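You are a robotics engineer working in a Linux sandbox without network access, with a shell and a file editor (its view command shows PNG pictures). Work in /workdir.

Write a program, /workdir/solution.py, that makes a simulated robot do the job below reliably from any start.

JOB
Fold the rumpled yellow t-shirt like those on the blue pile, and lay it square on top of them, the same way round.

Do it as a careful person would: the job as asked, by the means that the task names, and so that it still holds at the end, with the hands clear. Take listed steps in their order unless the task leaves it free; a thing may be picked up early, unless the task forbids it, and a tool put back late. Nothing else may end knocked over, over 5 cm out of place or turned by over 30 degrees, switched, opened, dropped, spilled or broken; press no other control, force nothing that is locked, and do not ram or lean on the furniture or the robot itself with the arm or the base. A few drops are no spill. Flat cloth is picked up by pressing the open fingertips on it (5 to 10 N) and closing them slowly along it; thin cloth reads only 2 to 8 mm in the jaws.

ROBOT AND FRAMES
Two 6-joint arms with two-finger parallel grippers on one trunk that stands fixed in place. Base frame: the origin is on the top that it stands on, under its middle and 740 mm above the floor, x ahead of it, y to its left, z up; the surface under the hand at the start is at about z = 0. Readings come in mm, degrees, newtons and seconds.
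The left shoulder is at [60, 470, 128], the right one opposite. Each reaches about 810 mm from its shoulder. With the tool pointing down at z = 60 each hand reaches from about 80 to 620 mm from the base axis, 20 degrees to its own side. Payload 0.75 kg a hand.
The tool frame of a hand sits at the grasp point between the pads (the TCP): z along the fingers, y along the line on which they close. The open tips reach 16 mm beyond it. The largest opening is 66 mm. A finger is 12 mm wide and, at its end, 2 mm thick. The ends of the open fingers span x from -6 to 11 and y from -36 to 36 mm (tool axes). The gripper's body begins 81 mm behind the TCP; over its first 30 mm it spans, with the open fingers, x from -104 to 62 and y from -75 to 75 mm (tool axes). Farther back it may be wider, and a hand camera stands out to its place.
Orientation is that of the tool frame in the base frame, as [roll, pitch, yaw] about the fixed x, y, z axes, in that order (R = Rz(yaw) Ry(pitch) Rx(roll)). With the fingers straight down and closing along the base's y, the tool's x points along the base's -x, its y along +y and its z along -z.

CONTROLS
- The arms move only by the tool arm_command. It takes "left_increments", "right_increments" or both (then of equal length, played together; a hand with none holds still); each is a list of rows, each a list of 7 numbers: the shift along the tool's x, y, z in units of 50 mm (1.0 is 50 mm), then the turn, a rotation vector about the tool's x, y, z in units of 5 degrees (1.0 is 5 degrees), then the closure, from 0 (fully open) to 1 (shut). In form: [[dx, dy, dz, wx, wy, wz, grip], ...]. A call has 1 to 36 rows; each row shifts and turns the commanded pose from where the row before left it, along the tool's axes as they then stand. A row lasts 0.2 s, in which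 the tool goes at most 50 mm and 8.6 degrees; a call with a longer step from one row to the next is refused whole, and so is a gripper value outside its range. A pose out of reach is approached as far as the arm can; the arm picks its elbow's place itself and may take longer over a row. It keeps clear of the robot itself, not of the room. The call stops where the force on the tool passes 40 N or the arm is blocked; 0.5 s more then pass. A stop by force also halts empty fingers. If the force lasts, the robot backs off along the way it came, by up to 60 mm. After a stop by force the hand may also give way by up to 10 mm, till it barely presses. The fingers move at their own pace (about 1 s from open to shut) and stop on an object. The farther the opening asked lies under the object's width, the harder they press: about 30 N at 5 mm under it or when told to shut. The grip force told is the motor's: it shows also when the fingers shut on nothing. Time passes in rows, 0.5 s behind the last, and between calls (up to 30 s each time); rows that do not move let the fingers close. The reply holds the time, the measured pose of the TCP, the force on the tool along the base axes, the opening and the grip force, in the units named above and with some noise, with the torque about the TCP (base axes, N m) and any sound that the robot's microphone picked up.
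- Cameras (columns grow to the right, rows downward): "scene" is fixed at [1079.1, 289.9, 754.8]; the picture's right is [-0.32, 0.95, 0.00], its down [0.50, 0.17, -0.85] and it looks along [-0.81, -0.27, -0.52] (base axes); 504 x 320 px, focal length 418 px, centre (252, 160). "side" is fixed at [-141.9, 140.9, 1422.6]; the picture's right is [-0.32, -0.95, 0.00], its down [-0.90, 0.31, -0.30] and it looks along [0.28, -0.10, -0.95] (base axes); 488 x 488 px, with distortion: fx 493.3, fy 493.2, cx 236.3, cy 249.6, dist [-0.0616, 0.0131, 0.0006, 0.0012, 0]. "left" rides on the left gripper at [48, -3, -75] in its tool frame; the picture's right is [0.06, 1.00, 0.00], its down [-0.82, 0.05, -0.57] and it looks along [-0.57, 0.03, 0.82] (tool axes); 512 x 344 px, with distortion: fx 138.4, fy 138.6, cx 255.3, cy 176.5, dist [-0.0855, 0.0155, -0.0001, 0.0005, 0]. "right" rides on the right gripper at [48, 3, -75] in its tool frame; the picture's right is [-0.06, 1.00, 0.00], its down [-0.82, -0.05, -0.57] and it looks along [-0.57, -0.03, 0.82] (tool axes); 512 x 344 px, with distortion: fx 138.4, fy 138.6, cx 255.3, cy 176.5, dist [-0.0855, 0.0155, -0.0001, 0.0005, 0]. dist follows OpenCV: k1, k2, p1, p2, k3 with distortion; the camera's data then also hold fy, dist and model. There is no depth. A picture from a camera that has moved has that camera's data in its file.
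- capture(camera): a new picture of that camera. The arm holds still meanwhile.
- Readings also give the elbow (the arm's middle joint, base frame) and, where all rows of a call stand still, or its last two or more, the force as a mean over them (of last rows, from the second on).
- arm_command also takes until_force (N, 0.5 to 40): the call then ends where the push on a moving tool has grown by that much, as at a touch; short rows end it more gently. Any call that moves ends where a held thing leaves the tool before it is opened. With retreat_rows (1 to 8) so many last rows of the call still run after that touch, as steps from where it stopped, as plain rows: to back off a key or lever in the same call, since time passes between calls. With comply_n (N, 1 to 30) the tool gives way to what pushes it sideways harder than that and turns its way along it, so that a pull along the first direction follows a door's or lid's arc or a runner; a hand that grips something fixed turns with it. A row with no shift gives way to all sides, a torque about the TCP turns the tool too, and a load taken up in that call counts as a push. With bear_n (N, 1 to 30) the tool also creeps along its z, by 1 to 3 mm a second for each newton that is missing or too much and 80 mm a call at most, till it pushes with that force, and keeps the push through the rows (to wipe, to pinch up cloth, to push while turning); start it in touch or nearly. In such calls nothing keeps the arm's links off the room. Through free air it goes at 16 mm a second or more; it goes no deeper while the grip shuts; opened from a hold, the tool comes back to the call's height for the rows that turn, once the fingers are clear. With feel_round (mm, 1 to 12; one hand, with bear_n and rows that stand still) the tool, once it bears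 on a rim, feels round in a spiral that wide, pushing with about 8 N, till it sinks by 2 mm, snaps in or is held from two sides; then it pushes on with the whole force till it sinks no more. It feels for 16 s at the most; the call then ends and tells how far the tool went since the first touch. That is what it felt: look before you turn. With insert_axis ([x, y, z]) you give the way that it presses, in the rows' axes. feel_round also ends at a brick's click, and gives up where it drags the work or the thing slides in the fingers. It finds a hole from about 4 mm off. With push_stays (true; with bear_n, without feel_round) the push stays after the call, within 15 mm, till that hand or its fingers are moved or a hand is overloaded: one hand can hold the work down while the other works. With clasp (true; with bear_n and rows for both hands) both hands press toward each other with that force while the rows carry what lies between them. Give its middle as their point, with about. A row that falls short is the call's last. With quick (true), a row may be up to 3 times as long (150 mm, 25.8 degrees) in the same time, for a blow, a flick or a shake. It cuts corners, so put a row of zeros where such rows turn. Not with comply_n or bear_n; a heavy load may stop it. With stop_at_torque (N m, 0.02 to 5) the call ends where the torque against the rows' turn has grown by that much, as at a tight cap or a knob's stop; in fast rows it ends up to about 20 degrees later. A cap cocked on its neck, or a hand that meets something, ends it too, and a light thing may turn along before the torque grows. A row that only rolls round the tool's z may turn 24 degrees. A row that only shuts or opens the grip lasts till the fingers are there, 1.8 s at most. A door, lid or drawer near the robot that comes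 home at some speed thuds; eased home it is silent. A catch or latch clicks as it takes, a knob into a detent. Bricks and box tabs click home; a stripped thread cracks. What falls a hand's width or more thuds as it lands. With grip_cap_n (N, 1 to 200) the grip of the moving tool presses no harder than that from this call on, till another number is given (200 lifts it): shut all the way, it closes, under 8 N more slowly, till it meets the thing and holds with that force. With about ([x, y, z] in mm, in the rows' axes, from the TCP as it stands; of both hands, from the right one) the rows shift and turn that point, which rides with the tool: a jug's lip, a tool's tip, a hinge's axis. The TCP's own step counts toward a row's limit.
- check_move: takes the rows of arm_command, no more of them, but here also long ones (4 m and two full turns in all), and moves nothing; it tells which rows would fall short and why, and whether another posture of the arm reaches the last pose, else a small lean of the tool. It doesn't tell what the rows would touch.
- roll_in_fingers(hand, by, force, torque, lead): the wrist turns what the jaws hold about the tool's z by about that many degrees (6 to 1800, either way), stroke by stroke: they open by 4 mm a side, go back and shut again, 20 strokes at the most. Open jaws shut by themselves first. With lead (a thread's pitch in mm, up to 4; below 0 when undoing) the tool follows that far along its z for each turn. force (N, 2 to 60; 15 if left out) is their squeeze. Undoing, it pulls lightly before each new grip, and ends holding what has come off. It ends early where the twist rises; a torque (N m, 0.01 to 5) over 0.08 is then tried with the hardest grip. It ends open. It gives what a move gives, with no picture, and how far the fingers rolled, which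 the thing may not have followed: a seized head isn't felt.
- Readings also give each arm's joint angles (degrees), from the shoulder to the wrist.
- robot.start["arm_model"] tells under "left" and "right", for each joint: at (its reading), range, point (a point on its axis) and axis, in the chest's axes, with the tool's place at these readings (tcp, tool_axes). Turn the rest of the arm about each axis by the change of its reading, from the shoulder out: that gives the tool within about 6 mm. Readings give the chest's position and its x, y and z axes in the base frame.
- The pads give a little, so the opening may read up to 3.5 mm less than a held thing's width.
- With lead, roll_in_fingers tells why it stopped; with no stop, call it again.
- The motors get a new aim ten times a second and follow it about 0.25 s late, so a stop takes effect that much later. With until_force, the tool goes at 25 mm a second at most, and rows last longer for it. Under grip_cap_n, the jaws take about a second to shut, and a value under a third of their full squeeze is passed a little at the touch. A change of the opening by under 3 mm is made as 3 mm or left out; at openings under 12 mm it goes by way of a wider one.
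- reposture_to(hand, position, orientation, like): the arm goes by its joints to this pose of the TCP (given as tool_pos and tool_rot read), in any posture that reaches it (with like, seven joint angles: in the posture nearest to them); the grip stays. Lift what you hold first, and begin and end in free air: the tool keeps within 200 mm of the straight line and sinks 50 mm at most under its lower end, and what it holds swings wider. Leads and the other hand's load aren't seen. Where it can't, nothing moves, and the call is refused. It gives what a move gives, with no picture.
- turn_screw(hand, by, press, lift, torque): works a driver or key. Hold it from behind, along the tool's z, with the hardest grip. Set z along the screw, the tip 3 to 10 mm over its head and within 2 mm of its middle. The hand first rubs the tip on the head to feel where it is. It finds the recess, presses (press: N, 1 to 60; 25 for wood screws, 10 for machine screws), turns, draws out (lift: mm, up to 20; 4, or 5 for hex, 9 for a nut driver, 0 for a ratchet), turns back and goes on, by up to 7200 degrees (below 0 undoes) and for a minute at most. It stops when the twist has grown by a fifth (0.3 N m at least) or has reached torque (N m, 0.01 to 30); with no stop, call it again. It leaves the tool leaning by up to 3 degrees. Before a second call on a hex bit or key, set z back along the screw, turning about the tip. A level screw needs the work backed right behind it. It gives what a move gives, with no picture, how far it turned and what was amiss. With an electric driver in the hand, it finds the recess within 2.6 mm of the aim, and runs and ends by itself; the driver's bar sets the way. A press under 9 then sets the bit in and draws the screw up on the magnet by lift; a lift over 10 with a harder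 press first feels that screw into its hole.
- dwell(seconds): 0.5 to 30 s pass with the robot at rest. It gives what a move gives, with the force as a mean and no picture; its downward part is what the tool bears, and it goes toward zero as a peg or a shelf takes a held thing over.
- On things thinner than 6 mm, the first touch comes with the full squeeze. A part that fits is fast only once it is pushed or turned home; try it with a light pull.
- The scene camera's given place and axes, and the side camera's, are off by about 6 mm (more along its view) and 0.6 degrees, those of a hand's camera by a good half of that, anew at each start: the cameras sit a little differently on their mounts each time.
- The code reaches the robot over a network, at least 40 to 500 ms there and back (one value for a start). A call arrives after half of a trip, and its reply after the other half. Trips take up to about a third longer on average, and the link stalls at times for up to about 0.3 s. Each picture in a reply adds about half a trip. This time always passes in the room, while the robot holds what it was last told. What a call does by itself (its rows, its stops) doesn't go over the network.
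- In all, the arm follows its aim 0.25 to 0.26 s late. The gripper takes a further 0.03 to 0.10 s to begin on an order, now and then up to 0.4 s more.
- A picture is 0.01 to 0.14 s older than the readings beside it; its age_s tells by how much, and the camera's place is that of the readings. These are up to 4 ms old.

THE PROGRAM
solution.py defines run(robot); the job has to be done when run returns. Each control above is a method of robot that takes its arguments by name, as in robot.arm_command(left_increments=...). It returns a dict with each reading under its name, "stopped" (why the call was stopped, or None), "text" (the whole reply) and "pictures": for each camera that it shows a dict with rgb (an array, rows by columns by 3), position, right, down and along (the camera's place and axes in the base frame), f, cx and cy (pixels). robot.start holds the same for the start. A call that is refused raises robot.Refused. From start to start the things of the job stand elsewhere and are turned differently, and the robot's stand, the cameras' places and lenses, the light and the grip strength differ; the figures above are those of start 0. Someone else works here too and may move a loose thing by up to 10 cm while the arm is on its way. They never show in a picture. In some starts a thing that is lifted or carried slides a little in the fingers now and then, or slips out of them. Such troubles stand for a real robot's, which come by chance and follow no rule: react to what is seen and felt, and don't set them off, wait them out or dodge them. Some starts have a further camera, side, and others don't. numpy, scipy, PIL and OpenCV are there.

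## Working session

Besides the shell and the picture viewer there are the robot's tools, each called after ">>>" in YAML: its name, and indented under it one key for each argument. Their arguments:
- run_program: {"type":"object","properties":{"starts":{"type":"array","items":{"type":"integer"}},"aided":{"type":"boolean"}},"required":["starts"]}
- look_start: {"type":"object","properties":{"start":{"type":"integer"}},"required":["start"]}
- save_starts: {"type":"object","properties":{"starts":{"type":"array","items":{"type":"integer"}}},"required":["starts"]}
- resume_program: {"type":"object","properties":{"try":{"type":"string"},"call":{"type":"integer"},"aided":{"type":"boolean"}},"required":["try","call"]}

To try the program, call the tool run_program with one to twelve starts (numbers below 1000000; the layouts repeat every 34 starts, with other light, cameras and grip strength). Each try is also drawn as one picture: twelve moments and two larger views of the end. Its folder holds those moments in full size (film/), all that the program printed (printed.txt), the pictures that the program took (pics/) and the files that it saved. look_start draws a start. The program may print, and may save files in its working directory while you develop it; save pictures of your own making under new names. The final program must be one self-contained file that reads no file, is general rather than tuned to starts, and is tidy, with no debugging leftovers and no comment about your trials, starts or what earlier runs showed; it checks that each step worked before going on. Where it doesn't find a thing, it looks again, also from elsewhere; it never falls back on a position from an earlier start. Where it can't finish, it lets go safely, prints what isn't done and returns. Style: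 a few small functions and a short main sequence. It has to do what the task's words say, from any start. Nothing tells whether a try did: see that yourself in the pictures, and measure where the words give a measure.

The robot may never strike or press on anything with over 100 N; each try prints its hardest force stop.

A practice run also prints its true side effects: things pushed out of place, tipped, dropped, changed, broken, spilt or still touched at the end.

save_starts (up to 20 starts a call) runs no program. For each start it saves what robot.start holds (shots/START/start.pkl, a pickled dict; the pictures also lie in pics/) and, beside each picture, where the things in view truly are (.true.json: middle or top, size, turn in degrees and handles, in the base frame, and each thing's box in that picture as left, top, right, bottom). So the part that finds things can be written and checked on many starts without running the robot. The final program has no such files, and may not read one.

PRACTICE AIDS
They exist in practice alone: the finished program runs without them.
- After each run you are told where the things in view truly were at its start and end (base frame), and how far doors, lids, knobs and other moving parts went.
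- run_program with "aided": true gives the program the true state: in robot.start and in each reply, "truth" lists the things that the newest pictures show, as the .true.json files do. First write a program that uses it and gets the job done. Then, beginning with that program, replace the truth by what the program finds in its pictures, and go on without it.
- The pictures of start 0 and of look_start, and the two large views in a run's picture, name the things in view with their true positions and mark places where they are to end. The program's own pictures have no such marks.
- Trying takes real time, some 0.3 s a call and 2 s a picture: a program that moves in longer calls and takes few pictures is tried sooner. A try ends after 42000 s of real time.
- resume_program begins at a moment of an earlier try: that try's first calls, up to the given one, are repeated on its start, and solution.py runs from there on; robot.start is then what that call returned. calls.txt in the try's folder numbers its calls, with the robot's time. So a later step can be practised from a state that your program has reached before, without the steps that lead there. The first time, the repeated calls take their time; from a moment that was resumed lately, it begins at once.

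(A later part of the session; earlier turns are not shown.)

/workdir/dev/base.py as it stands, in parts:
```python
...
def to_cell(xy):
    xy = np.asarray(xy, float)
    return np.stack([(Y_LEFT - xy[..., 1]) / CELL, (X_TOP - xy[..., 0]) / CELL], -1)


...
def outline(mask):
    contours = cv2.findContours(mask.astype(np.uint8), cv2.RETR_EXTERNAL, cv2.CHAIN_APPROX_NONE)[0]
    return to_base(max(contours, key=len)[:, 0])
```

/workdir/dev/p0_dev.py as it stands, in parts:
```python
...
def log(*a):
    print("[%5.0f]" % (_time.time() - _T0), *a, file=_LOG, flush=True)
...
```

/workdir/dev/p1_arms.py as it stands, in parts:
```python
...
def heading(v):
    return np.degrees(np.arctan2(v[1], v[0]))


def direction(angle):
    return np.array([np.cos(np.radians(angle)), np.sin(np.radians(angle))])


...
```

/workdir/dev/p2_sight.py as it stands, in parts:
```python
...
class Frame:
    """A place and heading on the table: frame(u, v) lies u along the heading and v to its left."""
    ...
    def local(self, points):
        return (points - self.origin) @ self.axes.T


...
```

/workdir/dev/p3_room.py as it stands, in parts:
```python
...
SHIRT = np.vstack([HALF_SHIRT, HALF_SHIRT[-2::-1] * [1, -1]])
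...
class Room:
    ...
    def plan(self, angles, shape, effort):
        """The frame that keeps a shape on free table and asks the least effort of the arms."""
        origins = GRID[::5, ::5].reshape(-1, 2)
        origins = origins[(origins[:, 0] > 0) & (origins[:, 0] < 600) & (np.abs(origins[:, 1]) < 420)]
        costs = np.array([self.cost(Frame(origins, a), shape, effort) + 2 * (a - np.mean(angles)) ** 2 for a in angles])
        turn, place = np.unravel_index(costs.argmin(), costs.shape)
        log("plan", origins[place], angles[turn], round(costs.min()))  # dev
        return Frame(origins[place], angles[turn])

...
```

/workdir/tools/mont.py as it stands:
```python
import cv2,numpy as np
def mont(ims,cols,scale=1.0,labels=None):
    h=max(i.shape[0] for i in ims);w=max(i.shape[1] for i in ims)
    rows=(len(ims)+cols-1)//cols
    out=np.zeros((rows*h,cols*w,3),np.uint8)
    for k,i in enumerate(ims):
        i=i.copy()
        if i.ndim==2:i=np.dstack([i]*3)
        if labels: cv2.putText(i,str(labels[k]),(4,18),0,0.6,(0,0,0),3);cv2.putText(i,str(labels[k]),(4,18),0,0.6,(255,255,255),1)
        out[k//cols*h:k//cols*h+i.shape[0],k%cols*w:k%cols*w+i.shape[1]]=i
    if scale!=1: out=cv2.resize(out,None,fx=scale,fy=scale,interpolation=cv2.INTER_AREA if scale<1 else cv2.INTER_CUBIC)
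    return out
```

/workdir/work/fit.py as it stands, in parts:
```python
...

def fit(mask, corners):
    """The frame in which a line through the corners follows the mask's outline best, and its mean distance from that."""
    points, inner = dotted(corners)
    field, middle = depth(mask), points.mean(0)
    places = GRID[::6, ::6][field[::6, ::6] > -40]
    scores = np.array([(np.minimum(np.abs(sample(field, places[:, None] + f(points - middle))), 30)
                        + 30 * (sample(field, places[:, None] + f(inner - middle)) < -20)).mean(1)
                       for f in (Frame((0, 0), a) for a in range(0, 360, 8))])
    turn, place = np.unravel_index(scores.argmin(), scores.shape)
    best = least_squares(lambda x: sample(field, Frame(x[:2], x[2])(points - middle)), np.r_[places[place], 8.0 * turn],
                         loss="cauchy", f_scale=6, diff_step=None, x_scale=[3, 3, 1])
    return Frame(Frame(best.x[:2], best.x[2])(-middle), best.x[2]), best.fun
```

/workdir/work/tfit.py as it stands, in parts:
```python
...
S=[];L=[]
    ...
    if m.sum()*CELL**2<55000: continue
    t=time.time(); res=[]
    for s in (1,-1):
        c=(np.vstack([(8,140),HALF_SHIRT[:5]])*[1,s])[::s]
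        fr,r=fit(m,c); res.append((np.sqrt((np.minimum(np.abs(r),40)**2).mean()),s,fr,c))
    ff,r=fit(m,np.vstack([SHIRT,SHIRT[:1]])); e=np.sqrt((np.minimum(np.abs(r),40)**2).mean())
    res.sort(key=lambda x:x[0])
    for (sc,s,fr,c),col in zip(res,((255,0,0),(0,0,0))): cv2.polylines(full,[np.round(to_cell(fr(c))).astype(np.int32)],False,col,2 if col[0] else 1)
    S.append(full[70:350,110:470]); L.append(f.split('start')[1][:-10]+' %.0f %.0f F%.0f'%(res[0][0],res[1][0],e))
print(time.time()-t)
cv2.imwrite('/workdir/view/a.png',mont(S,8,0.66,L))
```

View /workdir/view/a.png

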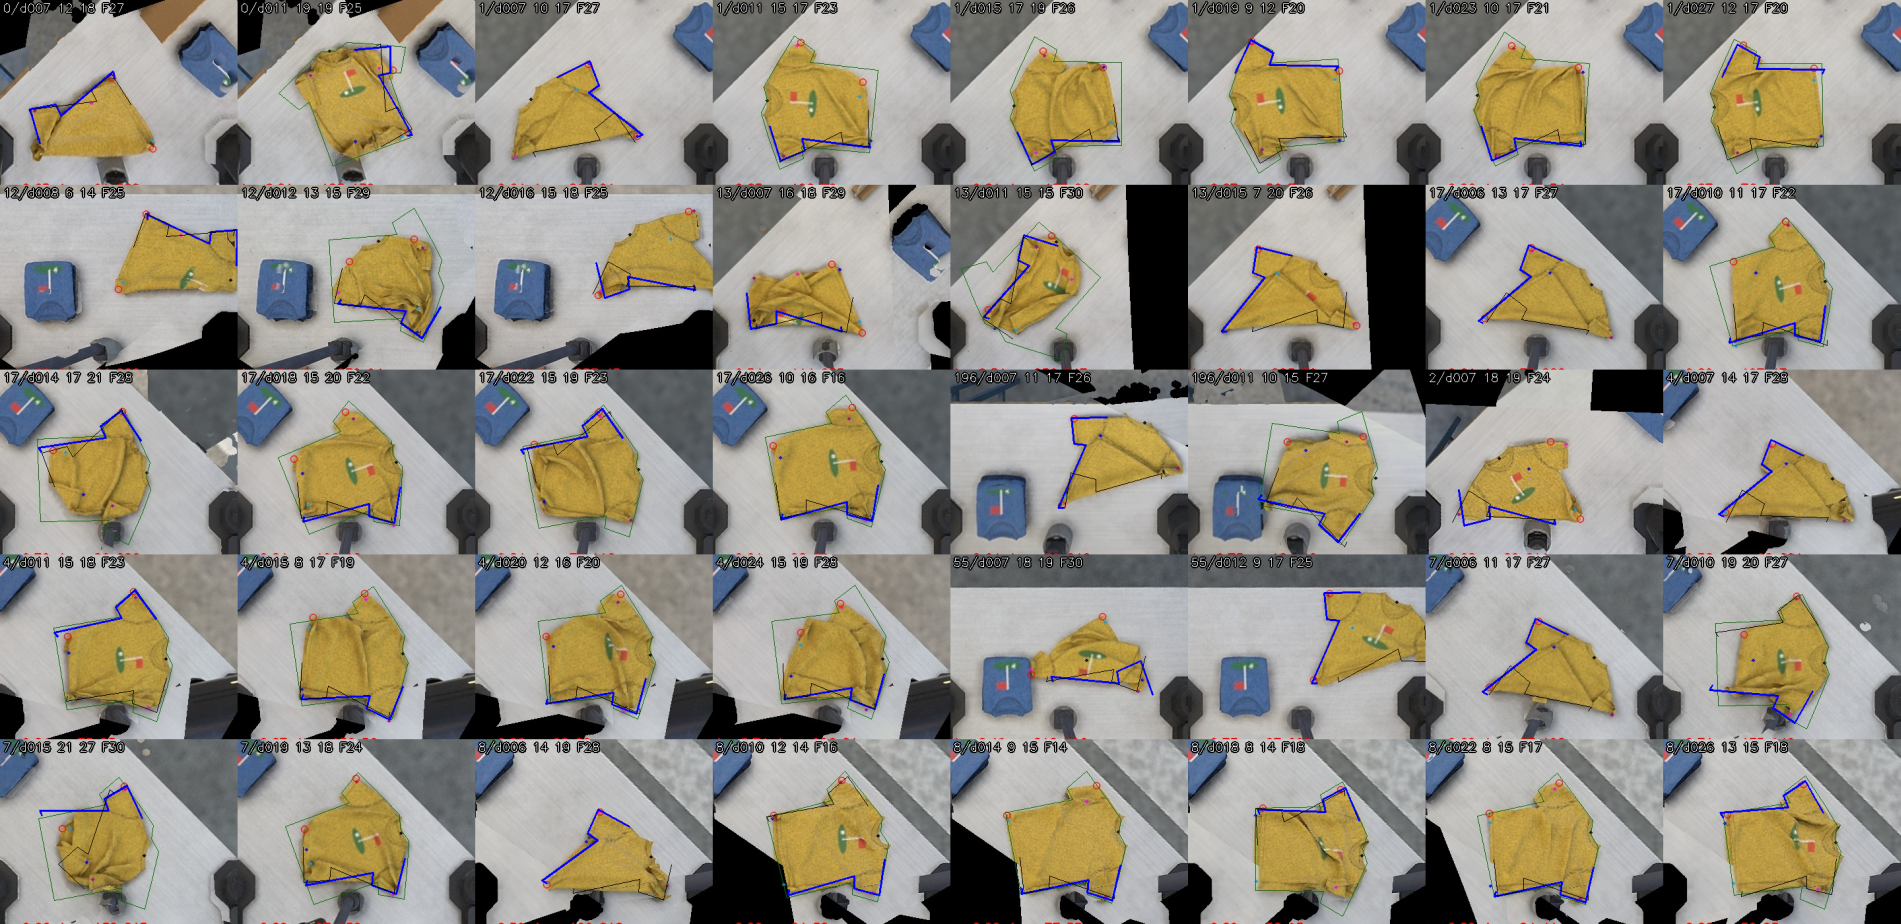

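```bash
cd /workdir; sed -i 's/field, middle = depth(mask), points.mean(0)/field, middle = cv2.blur(depth(mask).astype(float), (3, 3)), points.mean(0)/' work/fit.py; python work/tfit.py
```

```text
0.8354849815368652
```

View /workdir/view/a.png

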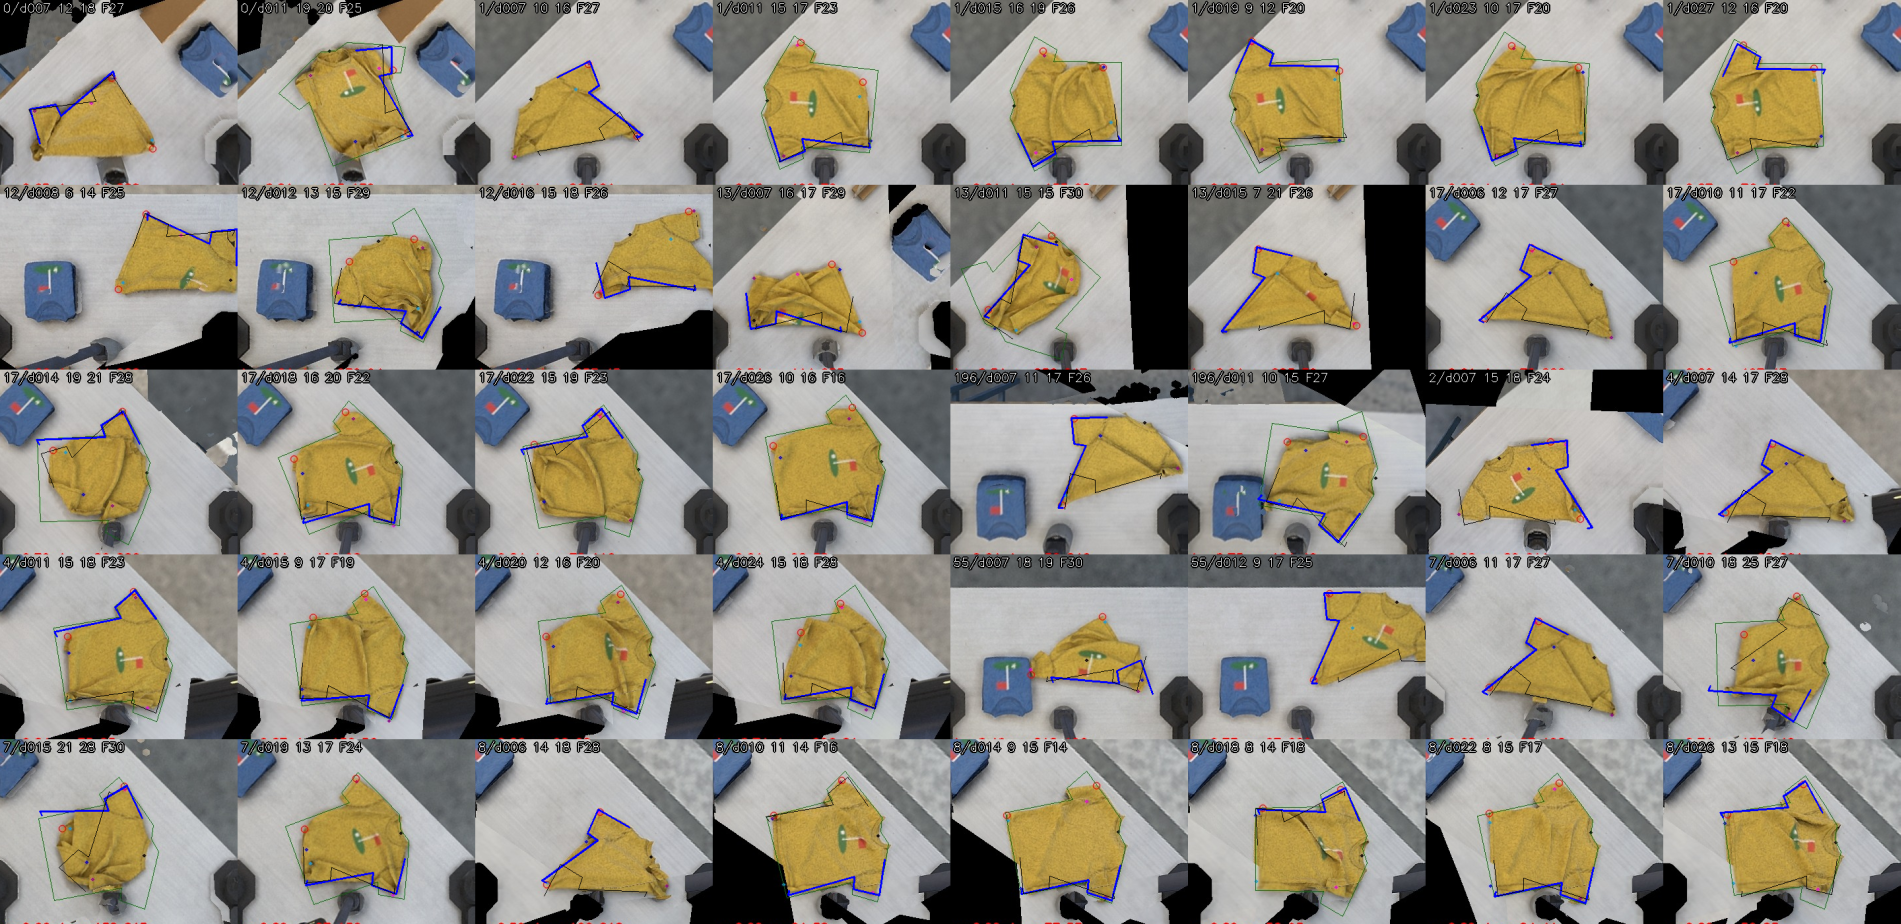

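```bash
cd /workdir; python - <<'E'
import re
s=open('work/fit.py').read()
s=s.replace("def fit(mask, corners):","def fit(mask, corners, angles):").replace("for a in range(0, 360, 8))","for a in angles)").replace("8.0 * turn","angles[turn]")
open('work/fit.py','w').write(s)
s=open('work/tfit.py').read()
s=s.replace("fit(m,c)","fit(m,c,np.arange(-96,97,8.0)-90*s)").replace("np.vstack([SHIRT,SHIRT[:1]]))","np.vstack([SHIRT,SHIRT[:1]]),np.arange(0,360,8.0))")
s=s.replace("np.sqrt((np.minimum(np.abs(r),40)**2).mean())","np.minimum(np.abs(r),20).mean()").replace("%.0f %.0f F%.0f","%.1f %.1f F%.1f")
s=s.replace("    S.append(full","    cv2.polylines(full,[np.round(to_cell(outline(m))).astype(np.int32)],True,(0,0,255),1)\n    S.append(full")
open('work/tfit.py','w').write(s)
E
python work/tfit.py
```

```text
0.656294584274292
```

View /workdir/view/a.png

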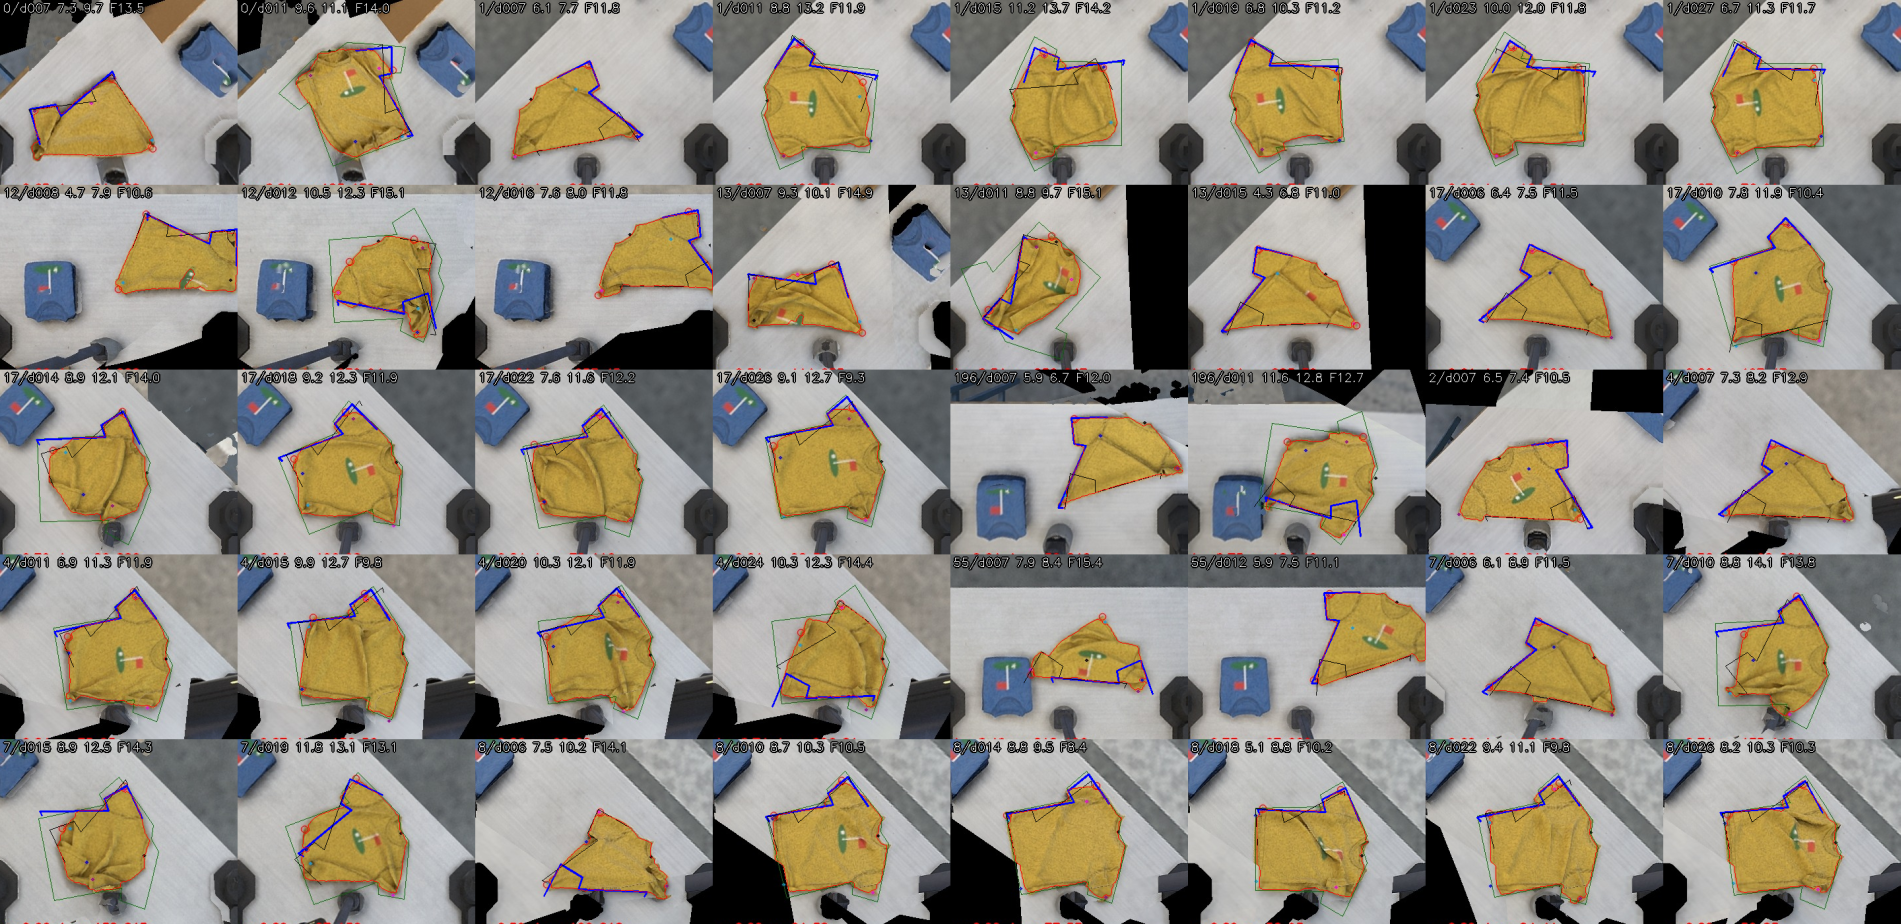

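```bash
cd /workdir; cat > work/fit.py <<'E'
def extreme(mask, toward, near=(0, 0), within=np.inf):
    points = outline(mask)
    return points[np.argmax(points @ direction(toward) - 3 * np.maximum(np.linalg.norm(points - near, axis=1) - within, 0))]
from scipy.spatial import ConvexHull
def sides_in(shirt):
    """The hem corner and sleeve tip of each side that shows by its armpit, a notch with a long and a short leg."""
    points, sides = outline(shirt), []
    hull = np.sort(ConvexHull(points).vertices)
    for first, last in zip(hull, np.roll(hull, -1)):
        bay = np.roll(points, -first, 0)[:(last - first) % len(points) + 1]
        along, across = Frame(bay[0], heading(bay[-1] - bay[0])).local(bay).T
        deepest = np.abs(across).argmax()
        armpit, share = bay[deepest], along[deepest] / along[-1]
        if abs(across[deepest]) > 12 and along[-1] > 130:
            end, cuff = (bay[0], bay[-1]) if share > 0.5 else (bay[-1], bay[0])
            frame = Frame(armpit, heading(armpit - end))
            side = np.sign(frame.local(cuff)[1])
            hem = extreme(shirt, frame.angle + 135 * side, frame(-250, 0), 90)
            sleeve = extreme(shirt, frame.angle + 65 * side, frame(60, 80 * side), 90)
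            sides.append((hem, sleeve, armpit, abs(across[deepest]), frame.local(hem) * [1, side], frame.local(sleeve) * [1, side]))
    return sides
E
python - <<'E'
s=open('/workdir/work/tfit.py').read()
i=s.index("    t=time.time()"); j=s.index("print(time")
s=s[:i]+'''    t=time.time(); y=110
    for hem,sl,ap,d,a,b in sides_in(m):
        cv2.polylines(full,[np.round(to_cell(np.array([hem,ap]))).astype(np.int32)],False,(255,0,0),2)
        cv2.polylines(full,[np.round(to_cell(np.array([sl,ap]))).astype(np.int32)],False,(0,0,255),2)
        cv2.putText(full,'d%d h%d,%d s%d,%d'%(d,*a,*b),(115,y),0,0.65,(200,0,200),2); y+=20
    S.append(full[70:350,110:470]); L.append(f.split('start')[1][:-10])
'''+s[j:]
open('/workdir/work/tfit.py','w').write(s)
E
python work/tfit.py
```

```text
0.002040863037109375
```

View /workdir/view/a.png

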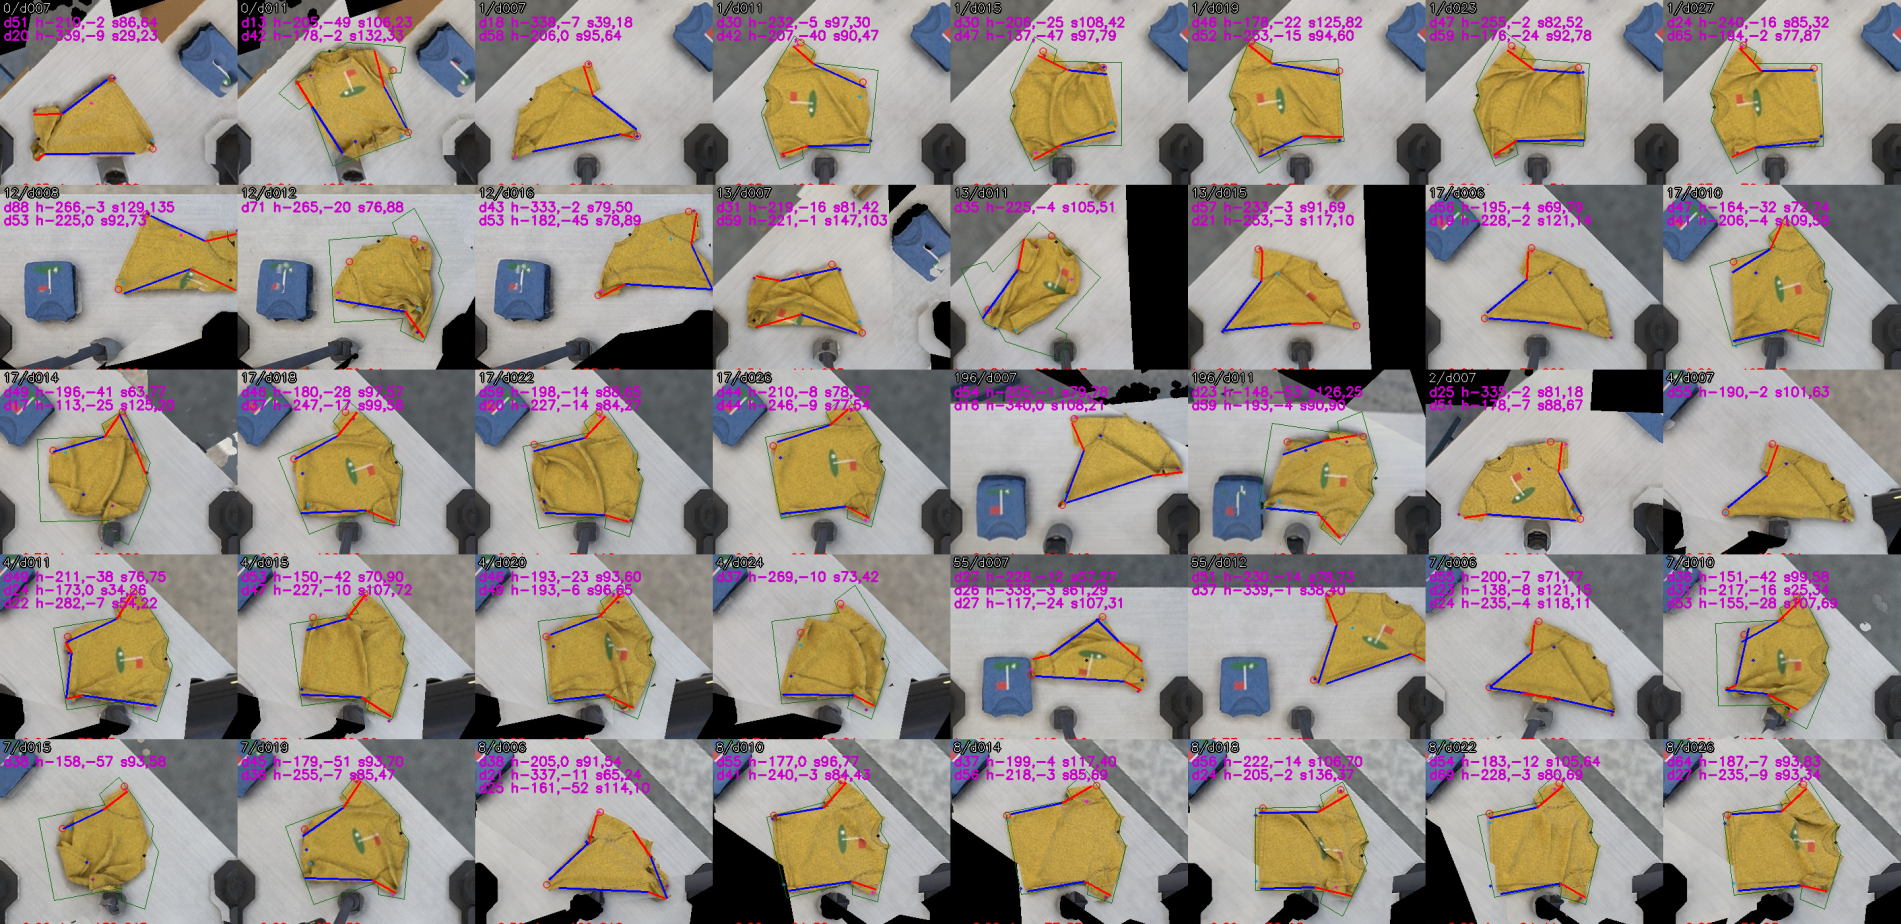

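```bash
cd /workdir; python - <<'E'
import re,glob,ast,numpy as np
for d in sorted(glob.glob('/workdir/runs/03[1234]_start*')):
    L=open(d+'/log.txt').read().split('\n'); T=None; pos={}; out=[]
    for l in L:
        l=l[8:]
        if l.startswith('truth'):
            m=re.match(r'truth (\[\[.*?\]\]) (\[.*?\]) (\S+)',l); T=np.array(ast.literal_eval(m[1])+[ast.literal_eval(m[2])]); op=m[3]
        for m in re.finditer(r'\| ([lr]) (\[.*?\])',l): pos[m[1]]=np.array(ast.literal_eval(m[2]))
        if l.startswith('saved') and 'state' in l and T is not None and float(op)>0.45:
            D=lambda a,b:int(np.linalg.norm(T[a]-T[b]))
            out.append('%s: HH%d SS%d H1S2 %d H2S1 %d open %s'%(l.split()[1],D(0,1),D(2,3),D(0,3),D(1,2),op))
        if l.startswith('closed') and 'left' in l and 'right' in l and out: out[-1]+=' pinchdist %d'%np.linalg.norm(pos['l']-pos['r'])
    print(d.split('/')[-1]); print('   '+'\n   '.join(out))
E
```

```text
031_start119
   1: HH314 SS475 H1S2 331 H2S1 344 open 0.95 pinchdist 326
   6: HH213 SS444 H1S2 350 H2S1 346 open 0.91 pinchdist 318
   11: HH231 SS450 H1S2 349 H2S1 294 open 0.86 pinchdist 246
   16: HH223 SS434 H1S2 264 H2S1 353 open 0.86 pinchdist 268
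   21: HH246 SS412 H1S2 358 H2S1 277 open 0.86
032_start119
   
033_start119
   1: HH314 SS475 H1S2 331 H2S1 344 open 0.95 pinchdist 265 pinchdist 268 pinchdist 272 pinchdist 128 pinchdist 109
034_start0
   7: HH274 SS218 H1S2 329 H2S1 268 open 0.6 pinchdist 262
   11: HH178 SS261 H1S2 303 H2S1 272 open 0.79
034_start1
   7: HH292 SS450 H1S2 328 H2S1 341 open 0.63 pinchdist 317
   11: HH171 SS425 H1S2 336 H2S1 305 open 0.83 pinchdist 275
   15: HH210 SS368 H1S2 230 H2S1 308 open 0.79 pinchdist 227
   19: HH230 SS403 H1S2 294 H2S1 343 open 0.87 pinchdist 339
   23: HH229 SS413 H1S2 279 H2S1 331 open 0.86 pinchdist 258
   27: HH213 SS403 H1S2 323 H2S1 301 open 0.86 pinchdist 275
034_start12
   8: HH280 SS213 H1S2 342 H2S1 283 open 0.66 pinchdist 278
   12: HH94 SS363 H1S2 321 H2S1 310 open 0.61
   16: HH256 SS461 H1S2 307 H2S1 324 open 0.62
034_start13
   7: HH212 SS166 H1S2 328 H2S1 296 open 0.54 pinchdist 239
   11: HH81 SS181 H1S2 345 H2S1 286 open 0.53
   15: HH304 SS454 H1S2 345 H2S1 345 open 0.63
034_start17
   6: HH294 SS444 H1S2 338 H2S1 307 open 0.61 pinchdist 294
   10: HH286 SS454 H1S2 218 H2S1 313 open 0.82 pinchdist 234
   14: HH174 SS345 H1S2 117 H2S1 266 open 0.71 pinchdist 280
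   18: HH123 SS431 H1S2 283 H2S1 333 open 0.83 pinchdist 247
   22: HH211 SS410 H1S2 335 H2S1 271 open 0.83 pinchdist 263
   26: HH224 SS388 H1S2 299 H2S1 311 open 0.9 pinchdist 305
034_start196
   7: HH262 SS430 H1S2 315 H2S1 299 open 0.62 pinchdist 310
   11: HH219 SS352 H1S2 158 H2S1 278 open 0.74
034_start2
   7: HH232 SS484 H1S2 315 H2S1 248 open 0.67 pinchdist 269
034_start3
   
034_start4
   7: HH293 SS399 H1S2 311 H2S1 300 open 0.59 pinchdist 298
   11: HH182 SS419 H1S2 328 H2S1 293 open 0.8 pinchdist 294
   15: HH234 SS467 H1S2 351 H2S1 240 open 0.85 pinchdist 220
   20: HH195 SS416 H1S2 294 H2S1 279 open 0.83 pinchdist 312
   24: HH121 SS398 H1S2 313 H2S1 212 open 0.71
034_start55
   7: HH261 SS415 H1S2 45 H2S1 335 open 0.48
   12: HH238 SS470 H1S2 318 H2S1 339 open 0.72 pinchdist 313
034_start7
   6: HH288 SS457 H1S2 339 H2S1 298 open 0.62 pinchdist 296
   10: HH162 SS437 H1S2 282 H2S1 238 open 0.69 pinchdist 237
   15: HH142 SS363 H1S2 74 H2S1 254 open 0.62 pinchdist 266
   19: HH60 SS450 H1S2 320 H2S1 334 open 0.79 pinchdist 271
034_start8
   6: HH210 SS380 H1S2 347 H2S1 329 open 0.58 pinchdist 314
   10: HH253 SS436 H1S2 293 H2S1 339 open 0.89 pinchdist 272
   14: HH261 SS370 H1S2 323 H2S1 305 open 0.91 pinchdist 328
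   18: HH249 SS365 H1S2 334 H2S1 301 open 0.87 pinchdist 284
   22: HH240 SS427 H1S2 343 H2S1 275 open 0.87 pinchdist 265
   26: HH229 SS402 H1S2 319 H2S1 320 open 0.88 pinchdist 289
```

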